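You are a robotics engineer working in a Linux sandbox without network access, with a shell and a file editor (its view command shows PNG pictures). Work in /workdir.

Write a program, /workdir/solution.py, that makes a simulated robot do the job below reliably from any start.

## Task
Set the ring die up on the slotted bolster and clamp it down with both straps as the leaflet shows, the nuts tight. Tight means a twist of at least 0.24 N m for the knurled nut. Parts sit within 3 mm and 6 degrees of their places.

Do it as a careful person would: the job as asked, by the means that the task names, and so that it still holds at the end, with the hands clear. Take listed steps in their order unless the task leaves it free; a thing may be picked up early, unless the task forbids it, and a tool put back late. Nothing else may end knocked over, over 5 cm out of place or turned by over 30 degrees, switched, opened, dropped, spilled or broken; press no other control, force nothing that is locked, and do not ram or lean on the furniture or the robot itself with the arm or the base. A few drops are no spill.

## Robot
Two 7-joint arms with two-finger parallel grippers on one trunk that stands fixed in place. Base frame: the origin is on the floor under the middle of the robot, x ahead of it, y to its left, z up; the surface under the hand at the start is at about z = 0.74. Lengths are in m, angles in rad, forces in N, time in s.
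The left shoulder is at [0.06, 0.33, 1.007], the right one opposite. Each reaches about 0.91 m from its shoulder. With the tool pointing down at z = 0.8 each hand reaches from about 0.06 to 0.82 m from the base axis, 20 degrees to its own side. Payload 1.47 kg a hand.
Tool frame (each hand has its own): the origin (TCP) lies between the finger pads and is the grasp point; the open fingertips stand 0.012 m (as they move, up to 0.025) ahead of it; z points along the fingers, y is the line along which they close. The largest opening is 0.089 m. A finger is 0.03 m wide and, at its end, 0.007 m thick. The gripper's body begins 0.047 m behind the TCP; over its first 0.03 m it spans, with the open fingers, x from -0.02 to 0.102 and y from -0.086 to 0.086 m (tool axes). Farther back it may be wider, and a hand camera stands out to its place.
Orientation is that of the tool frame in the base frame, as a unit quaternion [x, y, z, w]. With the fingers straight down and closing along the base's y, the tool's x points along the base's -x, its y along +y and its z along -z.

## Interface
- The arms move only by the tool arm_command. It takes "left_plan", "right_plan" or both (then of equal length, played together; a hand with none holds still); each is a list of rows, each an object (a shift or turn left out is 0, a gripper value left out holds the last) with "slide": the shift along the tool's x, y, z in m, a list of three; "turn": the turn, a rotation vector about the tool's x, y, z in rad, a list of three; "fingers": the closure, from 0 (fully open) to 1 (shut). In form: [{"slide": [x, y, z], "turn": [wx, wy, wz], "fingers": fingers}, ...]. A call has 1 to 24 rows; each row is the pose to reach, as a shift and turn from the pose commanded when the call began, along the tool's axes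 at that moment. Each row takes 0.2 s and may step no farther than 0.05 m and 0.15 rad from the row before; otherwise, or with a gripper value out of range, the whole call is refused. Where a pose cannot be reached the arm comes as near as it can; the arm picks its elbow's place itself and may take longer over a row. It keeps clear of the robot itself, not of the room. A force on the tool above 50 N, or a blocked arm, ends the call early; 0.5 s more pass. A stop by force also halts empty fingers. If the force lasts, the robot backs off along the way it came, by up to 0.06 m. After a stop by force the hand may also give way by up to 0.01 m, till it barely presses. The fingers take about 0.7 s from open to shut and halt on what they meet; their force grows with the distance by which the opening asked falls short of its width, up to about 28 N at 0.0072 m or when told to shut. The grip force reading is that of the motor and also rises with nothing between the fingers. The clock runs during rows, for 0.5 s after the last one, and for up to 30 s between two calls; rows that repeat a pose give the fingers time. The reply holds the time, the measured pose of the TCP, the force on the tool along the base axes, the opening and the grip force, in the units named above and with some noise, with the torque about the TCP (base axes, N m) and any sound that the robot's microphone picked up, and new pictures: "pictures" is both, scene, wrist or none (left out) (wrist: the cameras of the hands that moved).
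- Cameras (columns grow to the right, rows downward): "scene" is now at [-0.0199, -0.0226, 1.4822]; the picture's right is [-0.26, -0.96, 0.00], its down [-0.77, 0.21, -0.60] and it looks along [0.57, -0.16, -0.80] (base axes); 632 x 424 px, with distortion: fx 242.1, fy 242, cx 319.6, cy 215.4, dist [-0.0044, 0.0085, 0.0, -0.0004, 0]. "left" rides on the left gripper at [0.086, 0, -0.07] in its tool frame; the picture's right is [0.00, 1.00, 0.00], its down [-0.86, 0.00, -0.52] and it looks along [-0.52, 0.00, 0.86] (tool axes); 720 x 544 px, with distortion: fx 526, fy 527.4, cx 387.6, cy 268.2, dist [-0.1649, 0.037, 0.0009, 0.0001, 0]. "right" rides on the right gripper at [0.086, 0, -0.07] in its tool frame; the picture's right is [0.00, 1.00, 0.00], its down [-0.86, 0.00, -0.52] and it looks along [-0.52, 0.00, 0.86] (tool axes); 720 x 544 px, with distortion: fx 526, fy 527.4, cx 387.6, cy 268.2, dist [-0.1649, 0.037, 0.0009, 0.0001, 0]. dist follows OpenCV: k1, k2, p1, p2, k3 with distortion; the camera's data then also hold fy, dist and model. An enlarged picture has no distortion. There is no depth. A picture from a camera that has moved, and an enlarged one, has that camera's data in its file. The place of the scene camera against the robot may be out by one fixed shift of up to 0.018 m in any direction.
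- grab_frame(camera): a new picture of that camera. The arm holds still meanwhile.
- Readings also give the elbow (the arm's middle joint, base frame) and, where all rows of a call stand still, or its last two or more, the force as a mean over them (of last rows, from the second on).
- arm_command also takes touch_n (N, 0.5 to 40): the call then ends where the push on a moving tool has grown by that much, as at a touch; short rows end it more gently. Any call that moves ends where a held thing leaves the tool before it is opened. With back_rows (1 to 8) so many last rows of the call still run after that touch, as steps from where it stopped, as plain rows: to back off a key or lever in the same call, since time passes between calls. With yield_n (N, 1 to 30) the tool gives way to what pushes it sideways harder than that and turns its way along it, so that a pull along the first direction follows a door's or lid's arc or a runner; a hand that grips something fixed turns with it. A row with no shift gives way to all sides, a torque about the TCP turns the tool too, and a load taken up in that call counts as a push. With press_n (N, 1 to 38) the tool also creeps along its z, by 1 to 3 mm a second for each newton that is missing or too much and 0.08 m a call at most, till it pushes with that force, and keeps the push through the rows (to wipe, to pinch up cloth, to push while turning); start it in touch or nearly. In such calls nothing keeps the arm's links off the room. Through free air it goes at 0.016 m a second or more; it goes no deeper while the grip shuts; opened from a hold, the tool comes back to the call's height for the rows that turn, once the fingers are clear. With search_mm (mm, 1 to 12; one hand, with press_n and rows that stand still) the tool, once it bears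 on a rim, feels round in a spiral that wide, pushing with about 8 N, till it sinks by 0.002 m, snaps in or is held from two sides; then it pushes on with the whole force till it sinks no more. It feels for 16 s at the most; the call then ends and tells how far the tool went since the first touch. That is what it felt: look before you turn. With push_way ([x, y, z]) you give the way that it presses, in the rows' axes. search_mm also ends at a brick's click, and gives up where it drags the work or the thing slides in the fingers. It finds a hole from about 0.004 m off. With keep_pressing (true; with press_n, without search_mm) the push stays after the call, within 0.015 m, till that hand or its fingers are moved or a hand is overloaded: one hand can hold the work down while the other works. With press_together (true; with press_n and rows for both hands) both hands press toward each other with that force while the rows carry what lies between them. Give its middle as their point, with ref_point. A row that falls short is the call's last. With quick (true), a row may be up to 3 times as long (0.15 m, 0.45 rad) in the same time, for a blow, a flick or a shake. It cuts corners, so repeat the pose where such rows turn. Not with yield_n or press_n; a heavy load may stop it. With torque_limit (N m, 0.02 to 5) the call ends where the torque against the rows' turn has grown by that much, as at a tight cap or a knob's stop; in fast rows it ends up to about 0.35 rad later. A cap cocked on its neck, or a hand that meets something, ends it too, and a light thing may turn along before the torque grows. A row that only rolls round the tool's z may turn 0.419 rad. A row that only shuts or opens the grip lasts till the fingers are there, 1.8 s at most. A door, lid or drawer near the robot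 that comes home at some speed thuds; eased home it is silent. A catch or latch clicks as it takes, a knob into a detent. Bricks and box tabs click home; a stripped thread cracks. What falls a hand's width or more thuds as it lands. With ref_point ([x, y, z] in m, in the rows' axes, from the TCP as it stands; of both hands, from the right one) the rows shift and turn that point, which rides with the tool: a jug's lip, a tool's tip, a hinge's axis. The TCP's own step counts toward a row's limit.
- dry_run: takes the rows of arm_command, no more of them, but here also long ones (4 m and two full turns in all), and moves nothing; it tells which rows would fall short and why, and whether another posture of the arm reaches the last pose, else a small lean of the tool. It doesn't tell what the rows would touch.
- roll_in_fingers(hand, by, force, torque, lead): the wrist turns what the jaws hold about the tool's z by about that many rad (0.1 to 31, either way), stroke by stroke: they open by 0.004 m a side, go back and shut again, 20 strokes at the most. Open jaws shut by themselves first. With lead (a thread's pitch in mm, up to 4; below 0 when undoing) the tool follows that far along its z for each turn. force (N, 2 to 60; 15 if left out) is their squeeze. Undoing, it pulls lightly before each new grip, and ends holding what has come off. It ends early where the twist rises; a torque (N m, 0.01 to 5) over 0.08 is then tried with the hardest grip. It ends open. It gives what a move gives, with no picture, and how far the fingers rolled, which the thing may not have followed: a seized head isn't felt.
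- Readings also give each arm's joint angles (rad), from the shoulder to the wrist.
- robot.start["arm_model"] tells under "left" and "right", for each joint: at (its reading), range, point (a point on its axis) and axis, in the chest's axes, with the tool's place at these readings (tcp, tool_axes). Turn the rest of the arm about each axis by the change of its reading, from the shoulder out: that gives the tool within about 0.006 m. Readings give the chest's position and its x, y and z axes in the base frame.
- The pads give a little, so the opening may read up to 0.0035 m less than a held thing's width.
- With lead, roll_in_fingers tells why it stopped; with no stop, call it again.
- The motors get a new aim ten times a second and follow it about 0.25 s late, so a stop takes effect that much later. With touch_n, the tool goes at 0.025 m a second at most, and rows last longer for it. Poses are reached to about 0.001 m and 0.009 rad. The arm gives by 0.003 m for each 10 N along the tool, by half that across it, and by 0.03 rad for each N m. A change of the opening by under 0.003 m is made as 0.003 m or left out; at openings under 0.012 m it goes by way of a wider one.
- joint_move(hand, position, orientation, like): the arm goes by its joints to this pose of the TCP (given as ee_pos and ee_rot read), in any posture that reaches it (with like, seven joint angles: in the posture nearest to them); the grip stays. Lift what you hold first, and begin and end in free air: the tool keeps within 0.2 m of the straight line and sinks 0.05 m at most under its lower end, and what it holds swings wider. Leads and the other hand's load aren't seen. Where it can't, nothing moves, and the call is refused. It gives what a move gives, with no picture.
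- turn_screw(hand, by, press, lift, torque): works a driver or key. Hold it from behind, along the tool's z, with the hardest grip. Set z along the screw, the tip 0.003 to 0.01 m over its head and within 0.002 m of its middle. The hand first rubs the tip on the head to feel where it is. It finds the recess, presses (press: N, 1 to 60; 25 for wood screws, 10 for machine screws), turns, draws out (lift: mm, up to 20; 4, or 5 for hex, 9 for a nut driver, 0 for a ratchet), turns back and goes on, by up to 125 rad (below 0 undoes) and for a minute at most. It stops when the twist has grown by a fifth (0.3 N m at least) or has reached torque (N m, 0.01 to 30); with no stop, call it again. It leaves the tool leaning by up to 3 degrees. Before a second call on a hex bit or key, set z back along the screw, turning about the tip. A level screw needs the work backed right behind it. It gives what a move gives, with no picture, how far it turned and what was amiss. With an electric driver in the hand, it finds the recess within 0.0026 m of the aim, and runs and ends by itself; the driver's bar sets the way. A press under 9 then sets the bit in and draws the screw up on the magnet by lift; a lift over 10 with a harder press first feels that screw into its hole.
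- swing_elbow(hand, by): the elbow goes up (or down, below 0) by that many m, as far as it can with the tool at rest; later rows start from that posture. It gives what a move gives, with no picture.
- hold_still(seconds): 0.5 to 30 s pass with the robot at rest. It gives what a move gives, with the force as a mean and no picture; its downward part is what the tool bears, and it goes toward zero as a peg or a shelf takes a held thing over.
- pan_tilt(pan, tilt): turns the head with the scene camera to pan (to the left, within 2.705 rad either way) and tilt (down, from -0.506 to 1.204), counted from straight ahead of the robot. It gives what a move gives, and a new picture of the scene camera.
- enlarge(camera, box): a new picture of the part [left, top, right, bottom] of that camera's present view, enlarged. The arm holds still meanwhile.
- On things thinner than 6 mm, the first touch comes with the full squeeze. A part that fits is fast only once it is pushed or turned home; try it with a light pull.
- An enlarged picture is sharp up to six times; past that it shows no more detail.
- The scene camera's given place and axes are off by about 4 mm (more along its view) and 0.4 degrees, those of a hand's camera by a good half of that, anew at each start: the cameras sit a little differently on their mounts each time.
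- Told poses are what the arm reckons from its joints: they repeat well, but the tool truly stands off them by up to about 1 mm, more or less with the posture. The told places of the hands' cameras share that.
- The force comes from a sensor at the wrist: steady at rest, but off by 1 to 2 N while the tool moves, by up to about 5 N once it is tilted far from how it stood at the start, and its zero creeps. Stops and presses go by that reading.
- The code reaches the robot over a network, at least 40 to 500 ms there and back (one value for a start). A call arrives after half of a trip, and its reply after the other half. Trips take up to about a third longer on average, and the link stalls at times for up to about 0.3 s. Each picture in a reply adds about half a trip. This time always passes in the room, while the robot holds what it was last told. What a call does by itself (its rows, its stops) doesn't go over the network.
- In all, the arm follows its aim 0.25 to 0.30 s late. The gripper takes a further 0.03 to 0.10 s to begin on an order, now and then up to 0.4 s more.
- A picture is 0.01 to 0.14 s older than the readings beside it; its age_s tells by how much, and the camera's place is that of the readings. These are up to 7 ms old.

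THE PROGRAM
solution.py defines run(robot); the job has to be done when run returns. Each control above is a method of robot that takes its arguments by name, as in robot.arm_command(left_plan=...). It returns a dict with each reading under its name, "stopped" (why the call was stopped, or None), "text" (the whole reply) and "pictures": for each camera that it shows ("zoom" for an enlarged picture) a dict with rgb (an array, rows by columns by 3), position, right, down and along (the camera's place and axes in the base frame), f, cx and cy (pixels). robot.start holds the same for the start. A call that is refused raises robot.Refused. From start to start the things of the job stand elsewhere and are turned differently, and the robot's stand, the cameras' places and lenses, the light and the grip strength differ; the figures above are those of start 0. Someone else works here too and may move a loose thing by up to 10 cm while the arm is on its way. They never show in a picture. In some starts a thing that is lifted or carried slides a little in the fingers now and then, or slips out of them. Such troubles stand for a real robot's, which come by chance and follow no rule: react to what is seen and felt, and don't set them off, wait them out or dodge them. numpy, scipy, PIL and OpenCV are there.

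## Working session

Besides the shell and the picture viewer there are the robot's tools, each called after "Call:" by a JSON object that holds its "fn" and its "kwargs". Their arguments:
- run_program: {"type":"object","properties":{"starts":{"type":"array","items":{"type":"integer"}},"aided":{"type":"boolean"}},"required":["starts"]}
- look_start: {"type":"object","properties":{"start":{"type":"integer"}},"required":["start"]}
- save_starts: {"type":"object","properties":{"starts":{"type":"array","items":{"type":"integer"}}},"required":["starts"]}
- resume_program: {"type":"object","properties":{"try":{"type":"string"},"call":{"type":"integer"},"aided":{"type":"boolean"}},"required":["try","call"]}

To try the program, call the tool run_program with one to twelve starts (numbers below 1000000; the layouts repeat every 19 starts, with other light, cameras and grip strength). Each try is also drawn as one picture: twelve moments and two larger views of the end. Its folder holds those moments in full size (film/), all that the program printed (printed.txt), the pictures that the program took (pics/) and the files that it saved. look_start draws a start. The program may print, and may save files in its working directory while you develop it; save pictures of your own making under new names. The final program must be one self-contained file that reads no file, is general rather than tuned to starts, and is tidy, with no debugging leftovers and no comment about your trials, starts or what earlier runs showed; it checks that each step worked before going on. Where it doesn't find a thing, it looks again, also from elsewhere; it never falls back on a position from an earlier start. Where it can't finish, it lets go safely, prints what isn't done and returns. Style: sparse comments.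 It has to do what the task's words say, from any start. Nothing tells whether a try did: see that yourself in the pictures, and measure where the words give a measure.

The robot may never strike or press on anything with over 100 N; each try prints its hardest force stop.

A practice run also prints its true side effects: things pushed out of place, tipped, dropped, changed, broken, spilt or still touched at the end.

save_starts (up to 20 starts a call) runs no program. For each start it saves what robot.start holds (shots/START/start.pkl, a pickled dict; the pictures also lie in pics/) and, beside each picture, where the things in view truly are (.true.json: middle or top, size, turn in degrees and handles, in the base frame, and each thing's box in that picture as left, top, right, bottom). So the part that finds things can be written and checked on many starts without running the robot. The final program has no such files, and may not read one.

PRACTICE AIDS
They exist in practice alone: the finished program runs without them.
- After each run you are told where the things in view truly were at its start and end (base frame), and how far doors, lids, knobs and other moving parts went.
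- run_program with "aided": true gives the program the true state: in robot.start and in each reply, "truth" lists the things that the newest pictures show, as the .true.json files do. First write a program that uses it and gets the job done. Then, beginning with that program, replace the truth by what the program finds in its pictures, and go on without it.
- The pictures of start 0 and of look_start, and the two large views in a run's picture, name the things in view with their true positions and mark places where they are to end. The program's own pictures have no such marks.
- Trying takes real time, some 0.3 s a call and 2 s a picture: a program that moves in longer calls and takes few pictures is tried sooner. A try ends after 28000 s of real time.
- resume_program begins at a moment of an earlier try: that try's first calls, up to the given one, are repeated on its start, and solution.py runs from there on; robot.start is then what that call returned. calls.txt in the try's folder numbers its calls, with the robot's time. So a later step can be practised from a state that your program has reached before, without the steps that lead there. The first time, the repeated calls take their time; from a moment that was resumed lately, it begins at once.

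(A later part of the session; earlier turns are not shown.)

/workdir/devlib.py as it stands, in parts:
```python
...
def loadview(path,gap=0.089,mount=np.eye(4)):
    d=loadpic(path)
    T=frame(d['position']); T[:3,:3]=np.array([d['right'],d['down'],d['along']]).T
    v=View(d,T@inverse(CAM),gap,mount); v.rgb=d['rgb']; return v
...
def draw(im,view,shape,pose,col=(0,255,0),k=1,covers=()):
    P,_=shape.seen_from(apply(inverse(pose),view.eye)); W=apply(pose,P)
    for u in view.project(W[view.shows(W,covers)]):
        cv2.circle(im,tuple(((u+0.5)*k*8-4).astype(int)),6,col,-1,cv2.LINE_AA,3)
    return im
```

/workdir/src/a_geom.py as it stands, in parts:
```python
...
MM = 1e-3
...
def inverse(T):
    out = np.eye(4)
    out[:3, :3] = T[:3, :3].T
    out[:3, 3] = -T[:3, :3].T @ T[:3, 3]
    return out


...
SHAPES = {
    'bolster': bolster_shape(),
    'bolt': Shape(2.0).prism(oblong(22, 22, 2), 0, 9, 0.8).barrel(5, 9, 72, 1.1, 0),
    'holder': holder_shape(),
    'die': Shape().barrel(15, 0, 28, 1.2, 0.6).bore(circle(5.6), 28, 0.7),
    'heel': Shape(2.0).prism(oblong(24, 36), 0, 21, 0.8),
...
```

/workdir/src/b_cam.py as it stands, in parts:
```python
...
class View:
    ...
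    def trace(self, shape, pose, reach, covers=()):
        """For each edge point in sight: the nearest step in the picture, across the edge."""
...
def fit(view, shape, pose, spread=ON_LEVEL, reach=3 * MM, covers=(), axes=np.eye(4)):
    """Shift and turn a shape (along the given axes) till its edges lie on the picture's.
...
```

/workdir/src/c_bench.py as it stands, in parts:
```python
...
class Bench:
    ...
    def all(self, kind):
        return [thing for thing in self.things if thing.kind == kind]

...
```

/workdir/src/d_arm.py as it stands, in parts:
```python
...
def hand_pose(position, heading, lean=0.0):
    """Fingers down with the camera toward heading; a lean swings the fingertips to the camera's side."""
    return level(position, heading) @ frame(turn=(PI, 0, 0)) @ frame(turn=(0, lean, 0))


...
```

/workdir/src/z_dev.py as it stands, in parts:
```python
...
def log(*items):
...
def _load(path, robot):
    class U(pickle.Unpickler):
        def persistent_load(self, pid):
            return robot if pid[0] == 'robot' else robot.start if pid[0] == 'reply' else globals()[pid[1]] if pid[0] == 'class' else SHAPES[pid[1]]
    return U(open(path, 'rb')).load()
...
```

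View /workdir/dbg/a.png

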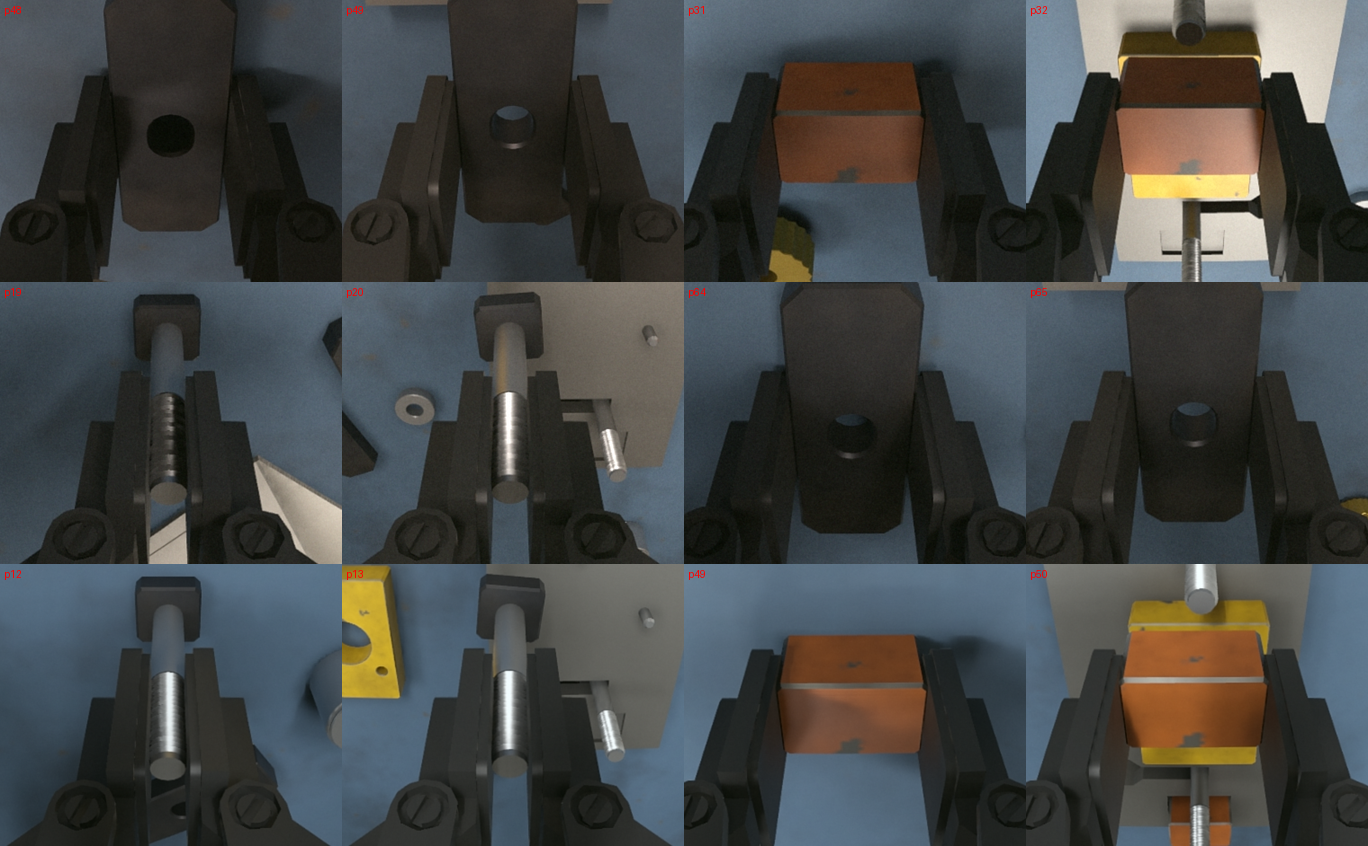

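```bash
cd /workdir && cat > /tmp/an.py <<'EOF'
import re, glob, numpy as np
num=lambda l:[float(x) for x in re.findall(r'-?\d+\.\d*',l)]
rows=[]
for f in sorted(glob.glob('runs/020_*/log.txt')):
    kind=None
    for l in open(f):
        if ' hold ' in l: kind=l.split()[3]; v=num(l); seen=np.array(v[6:8]); n=0
        elif ' carry' in l: v=num(l); tot=seen+v[:2]
        elif ' down' in l and 'put' not in l:
            v=num(l); n+=1
            if kind=='die' and (n==1 or v[2]<1.5): rows.append((f[9:16],n,v[2],v[3],v[4],*tot))
for r in sorted(rows,key=lambda r:r[2]>1.5): print('%s n=%2d z=%5.1f tool %5.1f %5.1f seen %5.1f %5.1f'%r, ' sum %5.1f %5.1f'%(r[3]+r[5],r[4]+r[6]))
EOF
python3 /tmp/an.py
```

```text
start10 n= 1 z= -0.2 tool   0.5   0.3 seen  -0.7   0.0  sum  -0.2   0.3
start11 n= 1 z= -0.1 tool   0.2   0.1 seen  -0.4   0.3  sum  -0.2   0.4
start12 n= 1 z= -0.1 tool   0.4   0.2 seen  -0.3   0.1  sum   0.1   0.3
start13 n= 1 z= -0.1 tool   0.4   0.4 seen  -0.3  -0.1  sum   0.1   0.3
start14 n= 1 z= -0.1 tool  -0.5   0.1 seen  -0.5   0.0  sum  -1.0   0.1
start15 n= 1 z= -0.2 tool   0.3   0.5 seen  -0.4  -0.3  sum  -0.1   0.2
start2/ n= 1 z= -0.4 tool  -0.1   0.7 seen  -0.5   0.1  sum  -0.6   0.8
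start6/ n= 1 z= -0.1 tool   0.9   0.8 seen  -0.6  -0.9  sum   0.3  -0.1
start7/ n= 3 z= -0.0 tool   0.2  -0.3 seen  -0.4   0.7  sum  -0.2   0.4
start8/ n= 1 z= -0.2 tool   0.2  -0.5 seen   0.4   0.2  sum   0.6  -0.3
start9/ n= 1 z=  0.0 tool   0.5  -0.2 seen  -0.6  -0.1  sum  -0.1  -0.3
start10 n= 1 z= 15.7 tool   0.3   0.2 seen  -0.2  -0.1  sum   0.1   0.1
start10 n= 1 z= 15.8 tool   0.7  -0.5 seen  -1.0  -0.1  sum  -0.3  -0.6
start10 n= 1 z= 14.9 tool   0.9   0.1 seen  -0.2   0.1  sum   0.7   0.2
start10 n= 1 z= 16.3 tool   0.5   0.0 seen  -0.4   0.1  sum   0.1   0.1
start13 n= 1 z= 16.2 tool   0.2  -0.2 seen   0.0  -0.1  sum   0.2  -0.3
start13 n= 1 z= 16.1 tool   0.0   0.1 seen  -0.7  -0.2  sum  -0.7  -0.1
start14 n= 1 z= 16.1 tool   0.0   0.0 seen   0.0  -0.4  sum   0.0  -0.4
start14 n= 1 z= 15.7 tool   0.6   0.1 seen   0.0  -0.3  sum   0.6  -0.2
start7/ n= 1 z= 16.4 tool   0.3   0.4 seen   0.7   0.8  sum   1.0   1.2
start7/ n= 1 z= 16.3 tool   0.1   0.1 seen  -0.4   0.7  sum  -0.3   0.8
```

```bash
cd /workdir && cat devlib.py | head -60; ls runs/018_start4/*.pkl | tr '\n' ' '
```

```text
import glob, json, os, sys, re
import numpy as np, cv2
def source():
    return ''.join(open(f).read() for f in sorted(glob.glob('/workdir/src/*.py')))
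exec(compile(source(),'sol','exec'))
NAMES={'die holder':'holder','ring die':'die','tee bolt':'bolt','heel block':'heel','clamp strap':'strap','thick washer':'washer','knurled nut':'nut','slotted bolster':'bolster'}
def loadpic(path):
    d=json.load(open(path[:-4]+'.json'))
    d['rgb']=cv2.cvtColor(cv2.imread(path),cv2.COLOR_BGR2RGB)
    return d
a_=np.arcsin(0.5173)
CAM=np.eye(4); CAM[:3,:3]=np.array([[0,1,0],[-np.cos(a_),0,-np.sin(a_)],[-np.sin(a_),0,np.cos(a_)]]).T; CAM[:3,3]=(0.0858,0,-0.0707)
def loadview(path,gap=0.089,mount=np.eye(4)):
    d=loadpic(path)
    T=frame(d['position']); T[:3,:3]=np.array([d['right'],d['down'],d['along']]).T
    v=View(d,T@inverse(CAM),gap,mount); v.rgb=d['rgb']; return v
def rundir(s):
    return [d for d in sorted(glob.glob(f'/workdir/runs/00[567]_start{s}'))][0]
def survey(s):
    d=rundir(s)
    views=[loadview(f) for f in sorted(glob.glob(d+'/pics/*_right.png'))[1:]]
    truth=json.load(open(d+'/truth.json'))
    parts=[]
    for t in truth:
        if t['name'] in NAMES:
            parts.append((NAMES[t['name']],level((*t['centre'][:2],0.74),np.radians(t['yaw']))))
    return views,parts,truth
def draw(im,view,shape,pose,col=(0,255,0),k=1,covers=()):
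    P,_=shape.seen_from(apply(inverse(pose),view.eye)); W=apply(pose,P)
    for u in view.project(W[view.shows(W,covers)]):
        cv2.circle(im,tuple(((u+0.5)*k*8-4).astype(int)),6,col,-1,cv2.LINE_AA,3)
    return im
runs/018_start4/state_117.pkl runs/018_start4/state_130.pkl runs/018_start4/state_143.pkl runs/018_start4/state_157.pkl runs/018_start4/state_171.pkl runs/018_start4/state_184.pkl runs/018_start4/state_19.pkl runs/018_start4/state_197.pkl runs/018_start4/state_261.pkl runs/018_start4/state_34.pkl runs/018_start4/state_49.pkl runs/018_start4/state_62.pkl 
```

```bash
cd /workdir && cat >> devlib.py <<'EOF'
class _Fake: start=None
def state(run, call=None):
    fs=sorted(glob.glob(f'/workdir/runs/{run}/state_*.pkl'),key=lambda f:int(re.findall(r'(\d+)\.pkl',f)[0]))
    if call is not None: fs=[f for f in fs if int(re.findall(r'(\d+)\.pkl',f)[0])<=call]
    return _load(fs[-1],_Fake)[0]
def picfiles(run):
    return [f for f in sorted(glob.glob(f'/workdir/runs/{run}/pics/*.png'), key=lambda f: int(os.path.basename(f).split('_')[0])) if not os.path.basename(f).startswith('000')]
def traceline(run,p):
    for l in open(f'/workdir/runs/{run}/trace.txt'):
        if l.split()[1]==f'p{p}': return l
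def runview(run,p,job=None,path=None):
    l=traceline(run,p)
    job=job or state(run,int(l.split()[0]))
    g=lambda k:np.array(re.findall(k+r'=\[([^\]]*)\]',l)[0].split(),float)
    path=path or picfiles(run)[p-1]
    arm=job.left if path.endswith('left.png') else job.right
    gap=float(re.findall(r'gap=([\d.]+)',l)[0])*MM
    v=loadview(path,gap,arm.mount); v.tool[:3,3]=g('pos')*MM
    return v
EOF
cat > /tmp/t1.py <<'EOF'
from devlib import *
job=state('018_start4',71); b=job.bench; holder=b.all('holder')[0]
tiles=[]
fs=picfiles('019_start4')
for name,v in [('sight',runview('018_start4',21))]+[('close%d'%k,runview('019_start4',k,job,fs[20+k])) for k in (1,2)]:
    hold=inverse(hand_pose((0,0,0.0449),0)); hold[0,3]=-0.3*MM
    die,s1,_=fit(v,SHAPES['die'],v.tool@hold,(3*MM,3*MM,0,0,0,0),2*MM,axes=v.tool)
    h,s2,sh=fit(v,holder.shape,holder.pose,(2*MM,2*MM,0,0,0,0.02),2*MM,[(SHAPES['die'],die)])
    print(name,'tool',np.round(v.tool[:3,3]*1e3,1),'die-tool',np.round((die-v.tool)[:2,3]*1e3,2),s1,'holder',np.round(h[:3,3]*1e3,2),s2,sh,'=> tool goal',np.round((h-die+v.tool)[:2,3]*1e3,2))
    im=cv2.resize(v.rgb,None,fx=2,fy=2,interpolation=cv2.INTER_CUBIC); draw(im,v,SHAPES['die'],die,k=2); draw(im,v,holder.shape,h,(255,0,0),2,[(SHAPES['die'],die)])
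    tiles.append(im[300:1000,450:1100])
cv2.imwrite('dbg/a.png',np.hstack(tiles[:2])[...,::-1])
EOF
export OMP_NUM_THREADS=1 OPENBLAS_NUM_THREADS=1; PYTHONPATH=. python3 /tmp/t1.py
```

```text
Traceback (most recent call last):
  File "/tmp/t1.py", line 1, in <module>
    from devlib import *
  File "/workdir/devlib.py", line 2, in <module>
    import numpy as np, cv2
ModuleNotFoundError: No module named 'cv2'
```

View /workdir/dbg/a.png

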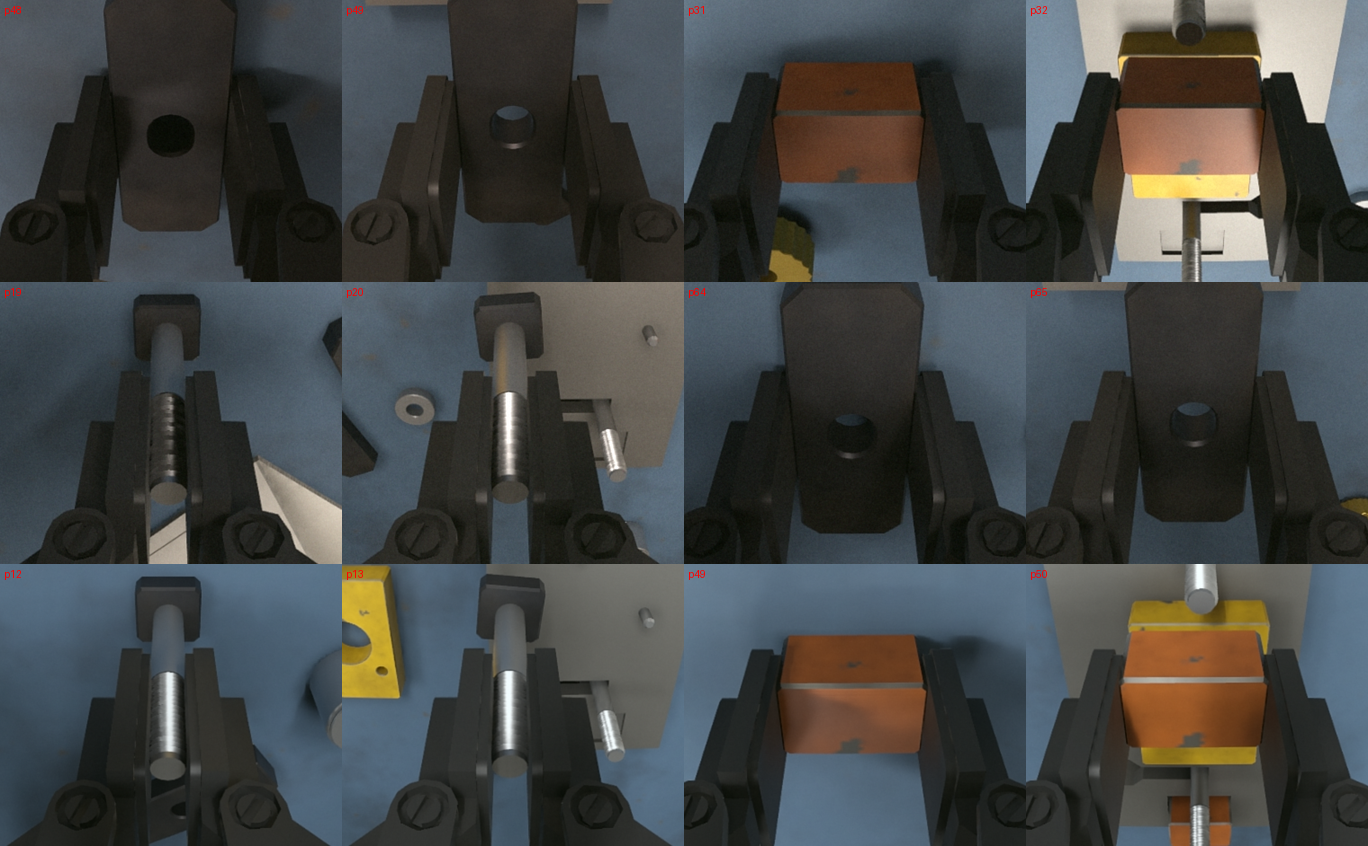

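```bash
cd /workdir && ls && cat build.sh && wc -l src/*.py
```

```text
__pycache__
build.sh
dbg
devcam.py
devlib.py
mont.py
pics
pp.py
runs
shots
solution.py
src
start0
survey_dev.py
#!/bin/bash
# build.sh [final] | build.sh resume RUN CALL [experiment.py]
cd /workdir
if [ "$1" = final ]; then cat src/[a-y]*.py | grep -v '#dev$' > solution.py
else
  cat src/*.py > solution.py
  if [ "$1" = resume ]; then echo "_RESUME = '/workdir/runs/$2/state_$3.pkl'" >> solution.py; [ -n "$4" ] && cat $4 >> solution.py; fi
  if [ "$1" = exp ]; then cat $2 >> solution.py; fi
fi
python3 -m py_compile solution.py && wc -l solution.py
  218 src/a_geom.py
  206 src/b_cam.py
  275 src/c_bench.py
  166 src/d_arm.py
  471 src/e_job.py
   65 src/z_dev.py
 1401 total
```

```bash
cd /workdir && cat src/a_geom.py src/b_cam.py
```

```text
"""Set the ring die up on the slotted bolster and clamp it with both straps."""
from collections import namedtuple
from functools import cached_property
from itertools import product

import cv2
import numpy as np
from numpy.lib.stride_tricks import sliding_window_view
from scipy.spatial.transform import Rotation

MM = 1e-3
PI = np.pi


# ---------------------------------------------------------------- frames

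def wrap(angle, period=2 * PI):
    return (angle + period / 2) % period - period / 2


def frame(position=(0, 0, 0), turn=(0, 0, 0)):
    T = np.eye(4)
    T[:3, :3] = cv2.Rodrigues(np.asarray(turn, float))[0]
    T[:3, 3] = position
    return T


def level(position, yaw=0.0):
    return frame(position, (0, 0, yaw))


def inverse(T):
    out = np.eye(4)
    out[:3, :3] = T[:3, :3].T
    out[:3, 3] = -T[:3, :3].T @ T[:3, 3]
    return out


def apply(T, points):
    return np.asarray(points, float) @ T[:3, :3].T + T[:3, 3]


def turn_of(T):
    return Rotation.from_matrix(T[:3, :3]).as_rotvec()


def yaw_of(T):
    return np.arctan2(T[1, 0], T[0, 0])


def shifted(T, by):
    return frame(by) @ T


def raised(T, by):
    return shifted(T, (0, 0, by))


def apart(A, B):
    return np.linalg.norm(A[:2, 3] - B[:2, 3])


def unit(v):
    return v / (np.linalg.norm(v, axis=-1, keepdims=True) + 1e-12)


# ---------------------------------------------------------------- shapes (given in mm, kept in m)

def oblong(length, width, corner=0.0, at=(0, 0)):
    a, b, c = length / 2, width / 2, corner
    half = [(a, c - b), (a, b - c), (a - c, b), (c - a, b)] if c else [(a, -b), (a, b)]
    return np.vstack([half, -np.array(half)]) + at


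def circle(radius, at=(0, 0), stretch=0.0):
    angle = (np.arange(24) + 0.5) * PI / 12
    points = 1.006 * radius * np.c_[np.cos(angle), np.sin(angle)]
    points[:, 0] += stretch * np.sign(points[:, 0])
    return points + at


def sides(outline):
    ahead = np.roll(outline, -1, 0)
    along = unit(ahead - outline)
    return zip(outline, ahead, np.c_[along[:, 1], -along[:, 0]])


class Shape:
    """Convex blocks and the edges that a camera sees of them."""

    def __init__(self, spacing=2.5, rough=0.0):
        self.spacing, self.rough = spacing, rough * MM
        self.edges = np.zeros((0, 13))  # point, tangent, the normals of the two faces that meet, chamfer
        self.blocks = []  # (corners, face normals, face offsets)
        self.barrels = []  # (radius, low, high) round the z axis

    def line(self, a, b, face, other, bevel=0.0):
        a, b = np.asarray(a, float), np.asarray(b, float)
        count = max(1, round(np.linalg.norm(b - a) / self.spacing))
        points = a + np.outer((np.arange(count) + 0.5) / count, b - a)
        rest = np.r_[unit(b - a), face, other, bevel * MM]
        self.edges = np.vstack([self.edges, np.c_[points * MM, np.tile(rest, (count, 1))]])

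    def rim(self, outline, z, bevel=0.0, facing=1, wall=0):
        """A level outline; its wall looks outward (1), inward (-1) or does not count."""
        for a, b, n in sides(outline):
            self.line((*a, z), (*b, z), (0, 0, facing), (*(wall * n), 0), bevel)
        return self

    def bore(self, outline, height, bevel):
        return self.rim(outline, height, bevel, 1, -1).rim(outline, 0, bevel, -1, -1)

    def block(self, outline, low, high):
        normals = np.array([(*n, 0) for _, _, n in sides(outline)] + [(0, 0, 1), (0, 0, -1)])
        corners = np.array([(*p, z) for p in outline for z in (low, high)]) * MM
        self.blocks.append((corners, normals, (corners @ normals.T).max(0)))
        return self

    def prism(self, outline, low, high, bevel, foot=None):
        if len(outline) == 4:
            faces = list(sides(outline))
            for (corner, _, n), (_, _, m) in zip(faces, np.roll(faces, 1, 0)):
                self.line((*corner, low + 1), (*corner, high - 1), (*n, 0), (*m, 0), bevel)
        self.rim(outline, high, bevel, 1, 1).rim(outline, low, bevel if foot is None else foot, -1, 1)
        return self.block(outline, low, high)

    def barrel(self, radius, low, high, bevel, foot=None):
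        self.barrels.append((radius * MM, low * MM, (high - bevel) * MM))
        return self.prism(circle(radius), low, high, bevel, foot)

    @cached_property
    def corners(self):
        return np.vstack([corners for corners, _, _ in self.blocks])

    @cached_property
    def cloud(self):
        """Points all over the surface."""
        found = [self.corners, self.edges[:, :3]]
        for corners, normals, offsets in self.blocks:
            steps = [np.linspace(a, b, int((b - a) / (1.6 * self.spacing * MM)) + 2)
                     for a, b in zip(corners.min(0), corners.max(0))]
            grid = np.stack(np.meshgrid(*steps), -1).reshape(-1, 3)
            found.append(grid[abs((grid @ normals.T - offsets).max(1) + MM) < 1.01 * MM])
        return np.vstack(found)

    def seen_from(self, eye):
        """Points and tangents of the edges that show from a place in the shape's own frame."""
        e = self.edges
        view = unit(eye - e[:, :3])
        first, second = (view * e[:, 6:9]).sum(1), (view * e[:, 9:12]).sum(1)
        # A chamfer shows by its middle where both faces show, else by its side on the outline.
        side = np.where(np.minimum(first, second) > 0.1, 0.5, (first + second > 0) == (first > second))[:, None]
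        points = e[:, :3] - e[:, 12:] * (side * e[:, 6:9] + (1 - side) * e[:, 9:12])
        found = [np.c_[points, e[:, 3:6]][np.maximum(first, second) > 0.15]]
        distance = np.hypot(eye[0], eye[1])
        for radius, low, high in self.barrels:
            z = np.arange(low + MM, high - 0.5 * MM, self.spacing * MM)
            if distance > max(1.5 * radius, 0.15 * abs(eye[2])):
                for sign in (1, -1):
                    angle = np.arctan2(eye[1], eye[0]) + sign * np.arccos(radius / distance)
                    rows = np.tile([radius * np.cos(angle), radius * np.sin(angle), 0, 0, 0, 1], (len(z), 1))
                    rows[:, 2] = z
                    found.append(rows)
        found = np.vstack(found)
        found = found[~self.hides(eye, found[:, :3], -1.3 * MM)]
        return found[:, :3], found[:, 3:]

    def hides(self, eye, points, margin):
        hidden = np.zeros(len(points), bool)
        for _, normals, offsets in self.blocks:
            room = offsets + margin - normals @ eye
            rate = (points - eye) @ normals.T + 1e-12
            enter = np.where(rate < 0, room / rate, 0).max(1)
            leave = np.where(rate > 0, room / rate, 1).min(1)
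            hidden |= np.maximum(enter, 0) < np.minimum(leave, 1)
        return hidden


TOP = 28  # the bolster's top over the bench
LINE = 9  # the set-up's middle line behind the bolster's middle
SLOT, POCKET, FLOOR, MOUTH = 72, 106, 8, -43
DOWELS = ((20, 19), (-20, -19))


def bolster_shape():
    shape = Shape(3.0).block(oblong(252, 110), 0, TOP)
    outline = [(126, 55), (-126, 55), (-126, -55)]
    for x in (-SLOT, SLOT):
        wall = [(11.4, -55), (11.4, -29), (5.4, -23), (5.4, 14.4)]
        outline += [(x - u, v) for u, v in wall] + [(x + u, v) for u, v in wall[::-1]]
    shape.rim(np.array(outline + [(126, -55)], float), TOP)
    for x in (-POCKET, POCKET):
        shape.rim(oblong(25.6, 37.6, at=(x, LINE)), TOP)
    for x, y in DOWELS:
        shape.block(circle(3, (x, y + LINE)), TOP, TOP + 12)
        shape.rim(circle(2.2, (x, y + LINE))[::2], TOP + 12)
    return shape


def holder_shape():
    shape = Shape().prism(oblong(84, 56, 1.5), 0, 18, 0.4).bore(circle(15.4), 18, 0.35)
    for at in DOWELS:
        shape.bore(circle(3.5, at)[::2], 18, 0.3)
    return shape


SHAPES = {
    'bolster': bolster_shape(),
    'bolt': Shape(2.0).prism(oblong(22, 22, 2), 0, 9, 0.8).barrel(5, 9, 72, 1.1, 0),
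    'holder': holder_shape(),
    'die': Shape().barrel(15, 0, 28, 1.2, 0.6).bore(circle(5.6), 28, 0.7),
    'heel': Shape(2.0).prism(oblong(24, 36), 0, 21, 0.8),
    'strap': Shape().prism(oblong(84, 30, 5), 0, 12, 0.7).bore(circle(5.5, stretch=1.5), 12, 0.7),
    'washer': Shape().barrel(13, 0, 8, 0.5).bore(circle(5.4), 8, 0.4),
    'nut': Shape(rough=0.5).barrel(16.5, 0, 18, 0.2).bore(circle(5.2), 18, 0.25),
}
HEIGHT = {kind: shape.corners[:, 2].max() for kind, shape in SHAPES.items()}
SYMMETRY = {'bolster': 2 * PI, 'bolt': PI / 2, 'holder': PI, 'heel': PI, 'strap': PI, 'die': 0, 'washer': 0, 'nut': 0}


# ---------------------------------------------------------------- pictures

def tip_depth(gap):
    """How far the fingertips stand ahead of the TCP: the fingers swing on links."""
    return np.sqrt(0.055 ** 2 - (gap / 2 - 0.009) ** 2) - 0.030


def finger_shape(gap):
    shape, tip, inner = Shape(), tip_depth(gap) / MM, gap / MM / 2
    for sign in (1, -1):
        shape.block(oblong(32, 8, at=(0, sign * (inner + 4))), tip - 9, tip)
        shape.block(oblong(32, 14, at=(0, sign * (inner + 7))), tip - 50, tip - 8)
        shape.block(oblong(20, 45, at=(0, sign * (inner + 24))), tip - 80, tip - 42)
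    return shape


class View:
    """A hand camera's picture, with the place from which it was taken."""

    def __init__(self, picture, tool, gap, mount=np.eye(4)):
        self.told = frame(picture['position'])
        axes = np.array([picture['right'], picture['down'], picture['along']], float).T
        self.told[:3, :3] = Rotation.from_matrix(axes).as_matrix()
        self.pose = self.told @ mount
        self.focal = np.array([picture['f'], picture.get('fy', picture['f'])])
        self.centre = np.array([picture['cx'], picture['cy']])
        self.dist = np.asarray(picture.get('dist', np.zeros(5)), float)
        self.tool = tool
        self.fingers = finger_shape(gap), tool
        rgb = cv2.GaussianBlur(np.asarray(picture['rgb'], np.float32), (0, 0), 0.7)
        self.size = np.array(rgb.shape[1::-1])
        self.image = np.log(rgb + 12)

    @property
    def eye(self):
        return self.pose[:3, 3]

    def project(self, points, pose=None):
        q = apply(inverse(self.pose if pose is None else pose), points)
        depth = np.maximum(q[..., 2], 1e-3)
        x, y = q[..., 0] / depth, q[..., 1] / depth
        r2 = np.minimum(x * x + y * y, 2.0)
        k1, k2, p1, p2, k3 = self.dist
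        gain = 1 + r2 * (k1 + r2 * (k2 + r2 * k3))
        u = x * gain + 2 * p1 * x * y + p2 * (r2 + 2 * x * x)
        v = y * gain + 2 * p2 * x * y + p1 * (r2 + 2 * y * y)
        return np.stack([u, v], -1) * self.focal + self.centre

    def spot(self, pixel, z):
        """The point at height z that lies behind a pixel."""
        ray = cv2.undistortPoints(((pixel - self.centre) / self.focal).reshape(1, 1, 2), np.eye(3), self.dist)
        ray = self.pose[:3, :3] @ np.append(ray, 1)
        return self.eye + ray * (z - self.eye[2]) / ray[2]

    def inside(self, pixels, border=3):
        return ((pixels > border) & (pixels < self.size - 1 - border)).all(-1)

    def sample(self, pixels, image=None):
        pixels = pixels.astype(np.float32)
        return cv2.remap(self.image if image is None else image, pixels[..., 0], pixels[..., 1],
                         cv2.INTER_LINEAR, borderMode=cv2.BORDER_REPLICATE)

    def shows(self, points, covers=()):
        clear = self.inside(self.project(points))
        for shape, pose in (self.fingers, *covers):
            back = inverse(pose)
            clear &= ~shape.hides(apply(back, self.eye), apply(back, points), 0.7 * MM)
        return clear

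    def cover_mask(self, covers, grow=3):
        mask = np.zeros(self.size[::-1], np.uint8)
        for shape, pose in covers:
            for corners, _, _ in shape.blocks:
                steps = np.linspace(0, 1, 4)[:, None, None]
                points = np.vstack([corners + steps * (np.roll(corners, k, 0) - corners) for k in (1, 2)])
                points = apply(pose, points.reshape(-1, 3))
                points = points[apply(inverse(self.pose), points)[:, 2] > 0.01]
                if len(points):
                    hull = cv2.convexHull(np.clip(self.project(points), -3000, 3000).astype(np.int32))
                    cv2.fillConvexPoly(mask, hull, 1)
        return cv2.dilate(mask, np.ones((2 * grow + 1,) * 2, np.uint8)) > 0

    def directions(self, zoom):
        """The picture's edges at that zoom as complex numbers, with their angles doubled."""
        small = cv2.resize(self.image, None, fx=zoom, fy=zoom, interpolation=cv2.INTER_AREA)
        small = cv2.GaussianBlur(small, (0, 0), 0.6)
        slope = (cv2.Sobel(small, cv2.CV_32F, 1, 0) + 1j * cv2.Sobel(small, cv2.CV_32F, 0, 1)) / 8
        field = (slope ** 2).sum(2)
        field /= abs(field) + 0.035 ** 2
        hidden = cv2.resize(self.cover_mask([self.fingers]).astype(np.uint8), field.shape[::-1]) > 0
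        return np.where(hidden, 0, field).astype(np.complex64)

    def scale(self, point):
        """Pixels for each metre at that point."""
        return self.focal[0] / max(apply(inverse(self.pose), point)[2], 0.02)

    def trace(self, shape, pose, reach, covers=()):
        """For each edge point in sight: the nearest step in the picture, across the edge."""
        points, tangents = shape.seen_from(apply(inverse(pose), self.eye))
        keep = self.shows(apply(pose, points), covers)
        total = max(len(points), 1)
        points, tangents = points[keep], tangents[keep]
        if not len(points):
            return Trace(points, np.zeros((0, 2)), np.zeros((0, 2)), np.zeros(0), np.zeros(0), 0.0)
        pixels = self.project(apply(pose, points))
        along = unit(self.project(apply(pose, points + 1e-4 * tangents)) - pixels)
        across = np.c_[-along[:, 1], along[:, 0]]
        steps = np.arange(-np.ceil(reach) - 1.5, np.ceil(reach) + 1.6, 0.5)
        strips = [self.sample((pixels + t * along)[:, None] + steps[:, None] * across[:, None]) for t in (-1, 0, 1)]
        profile = sum(strips) / 3
        slope = np.linalg.norm(profile[:, 4:] - profile[:, :-4], axis=2)
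        slope_along = np.linalg.norm(strips[2] - strips[0], axis=2)[:, 2:-2]
        steps = steps[2:-2]
        peak = np.zeros(slope.shape, bool)
        peak[:, 1:-1] = (slope[:, 1:-1] >= slope[:, :-2]) & (slope[:, 1:-1] > slope[:, 2:])
        merit = np.clip(slope - slope_along, 0, None)
        merit = peak * merit ** 2 / (merit ** 2 + 0.1 ** 2)
        best = (merit * slope ** 0.3 * np.exp(-0.5 * (steps / reach) ** 2)).argmax(1).clip(1, len(steps) - 2)
        rows = np.arange(len(best))
        a, b, c = (slope[rows, best + k] for k in (-1, 0, 1))
        offset = steps[best] + np.clip(0.25 * (a - c) / (a - 2 * b + c - 1e-9), -0.5, 0.5)
        return Trace(points, pixels + offset[:, None] * across, across, offset, merit[rows, best], len(points) / total)


class Trace:
    def __init__(self, points, pixels, across, offset, weight, share):
        self.points, self.pixels, self.across = points, pixels, across
        self.offset, self.weight, self.share = offset, weight, share

    def miss(self, view, pose, camera=None):
        return ((view.project(apply(pose, self.points), camera) - self.pixels) * self.across).sum(1)

    def support(self, slack):
        if not len(self.weight):
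            return 0.0
        return np.mean(np.minimum(1.5 * self.weight, 1) * np.exp(-0.5 * (self.offset / slack) ** 2))


def robust_step(miss, x, weight, spread, slack):
    """One reweighted Gauss-Newton step; spread is how far each unknown may stray from zero."""
    now = miss(x)
    free = np.flatnonzero(spread)
    J = np.array([(miss(x + 1e-5 * np.eye(len(x))[k]) - now) / 1e-5 for k in free]).T
    w = weight / (1 + (now / slack) ** 2) ** 2
    prior = 1 / spread[free] ** 2
    x = x.copy()
    x[free] -= np.linalg.solve((J.T * w) @ J + np.diag(prior), (J.T * w) @ now + prior * x[free])
    return x


ON_LEVEL = (0.05, 0.05, 0, 0, 0, 0.5)


def fit(view, shape, pose, spread=ON_LEVEL, reach=3 * MM, covers=(), axes=np.eye(4)):
    """Shift and turn a shape (along the given axes) till its edges lie on the picture's.

    Gives the pose, the part of the edges in sight that was found, and the part that is in sight.
    """
    middle = apply(pose, shape.corners.mean(0))
    pivot = axes.copy()
    pivot[:3, 3] = middle
    local = inverse(pivot) @ pose
    scale = view.scale(middle)
    x, spread = np.zeros(6), np.asarray(spread, float)

    def moved(v):
        return pivot @ frame(v[:3], v[3:]) @ local

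    for pixels in np.geomspace(max(reach * scale, 2.5), max((0.6 * MM + shape.rough) * scale, 1.5), 4):
        trace = view.trace(shape, moved(x), pixels, covers)
        if len(trace.points) < 8:
            return pose, 0.0, trace.share
        for _ in range(2):
            x = robust_step(lambda v: trace.miss(view, moved(v)), x, trace.weight, spread, 0.7 * pixels)
    slack = max((0.5 * MM + shape.rough / 2) * scale, 0.9)
    trace = view.trace(shape, moved(x), 2 * slack, covers)
    return moved(x), trace.support(slack), trace.share


def calibrate(views, pose, shift, rise):
    """The camera's true seat on the hand and the bolster's pose, from views of it from several sides."""
    spread = np.r_[[1.5 * MM] * 3, [0.003] * 3, shift, shift, rise, 0.002, 0.002, 5 * shift, [0.4 * MM] * 3 * len(views)]
    x = np.zeros(len(spread))

    def unpack(v):
        mount = frame(v[:3], v[3:6])
        cameras = [shifted(view.told @ mount, by) for view, by in zip(views, v[12:].reshape(-1, 3))]
        return mount, pose @ frame(v[6:9], v[9:12]), cameras

    def miss(v):
        _, bolster, cameras = unpack(v)
        return np.concatenate([t.miss(view, bolster, c) for t, view, c in zip(traces, views, cameras)])

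    for reach in (10, 7, 4, 2.5, 1.5):
        mount, bolster, cameras = unpack(x)
        for view, camera in zip(views, cameras):
            view.pose = camera
        traces = [view.trace(SHAPES['bolster'], bolster, reach) for view in views]
        for _ in range(2):
            x = robust_step(miss, x, np.concatenate([t.weight for t in traces]), spread, 0.7 * reach)
    mount, bolster, _ = unpack(x)
    for view in views:
        view.pose = view.told @ mount
    return mount, level(bolster[:3, 3], yaw_of(bolster)), np.mean([t.support(1.0) for t in traces])
```

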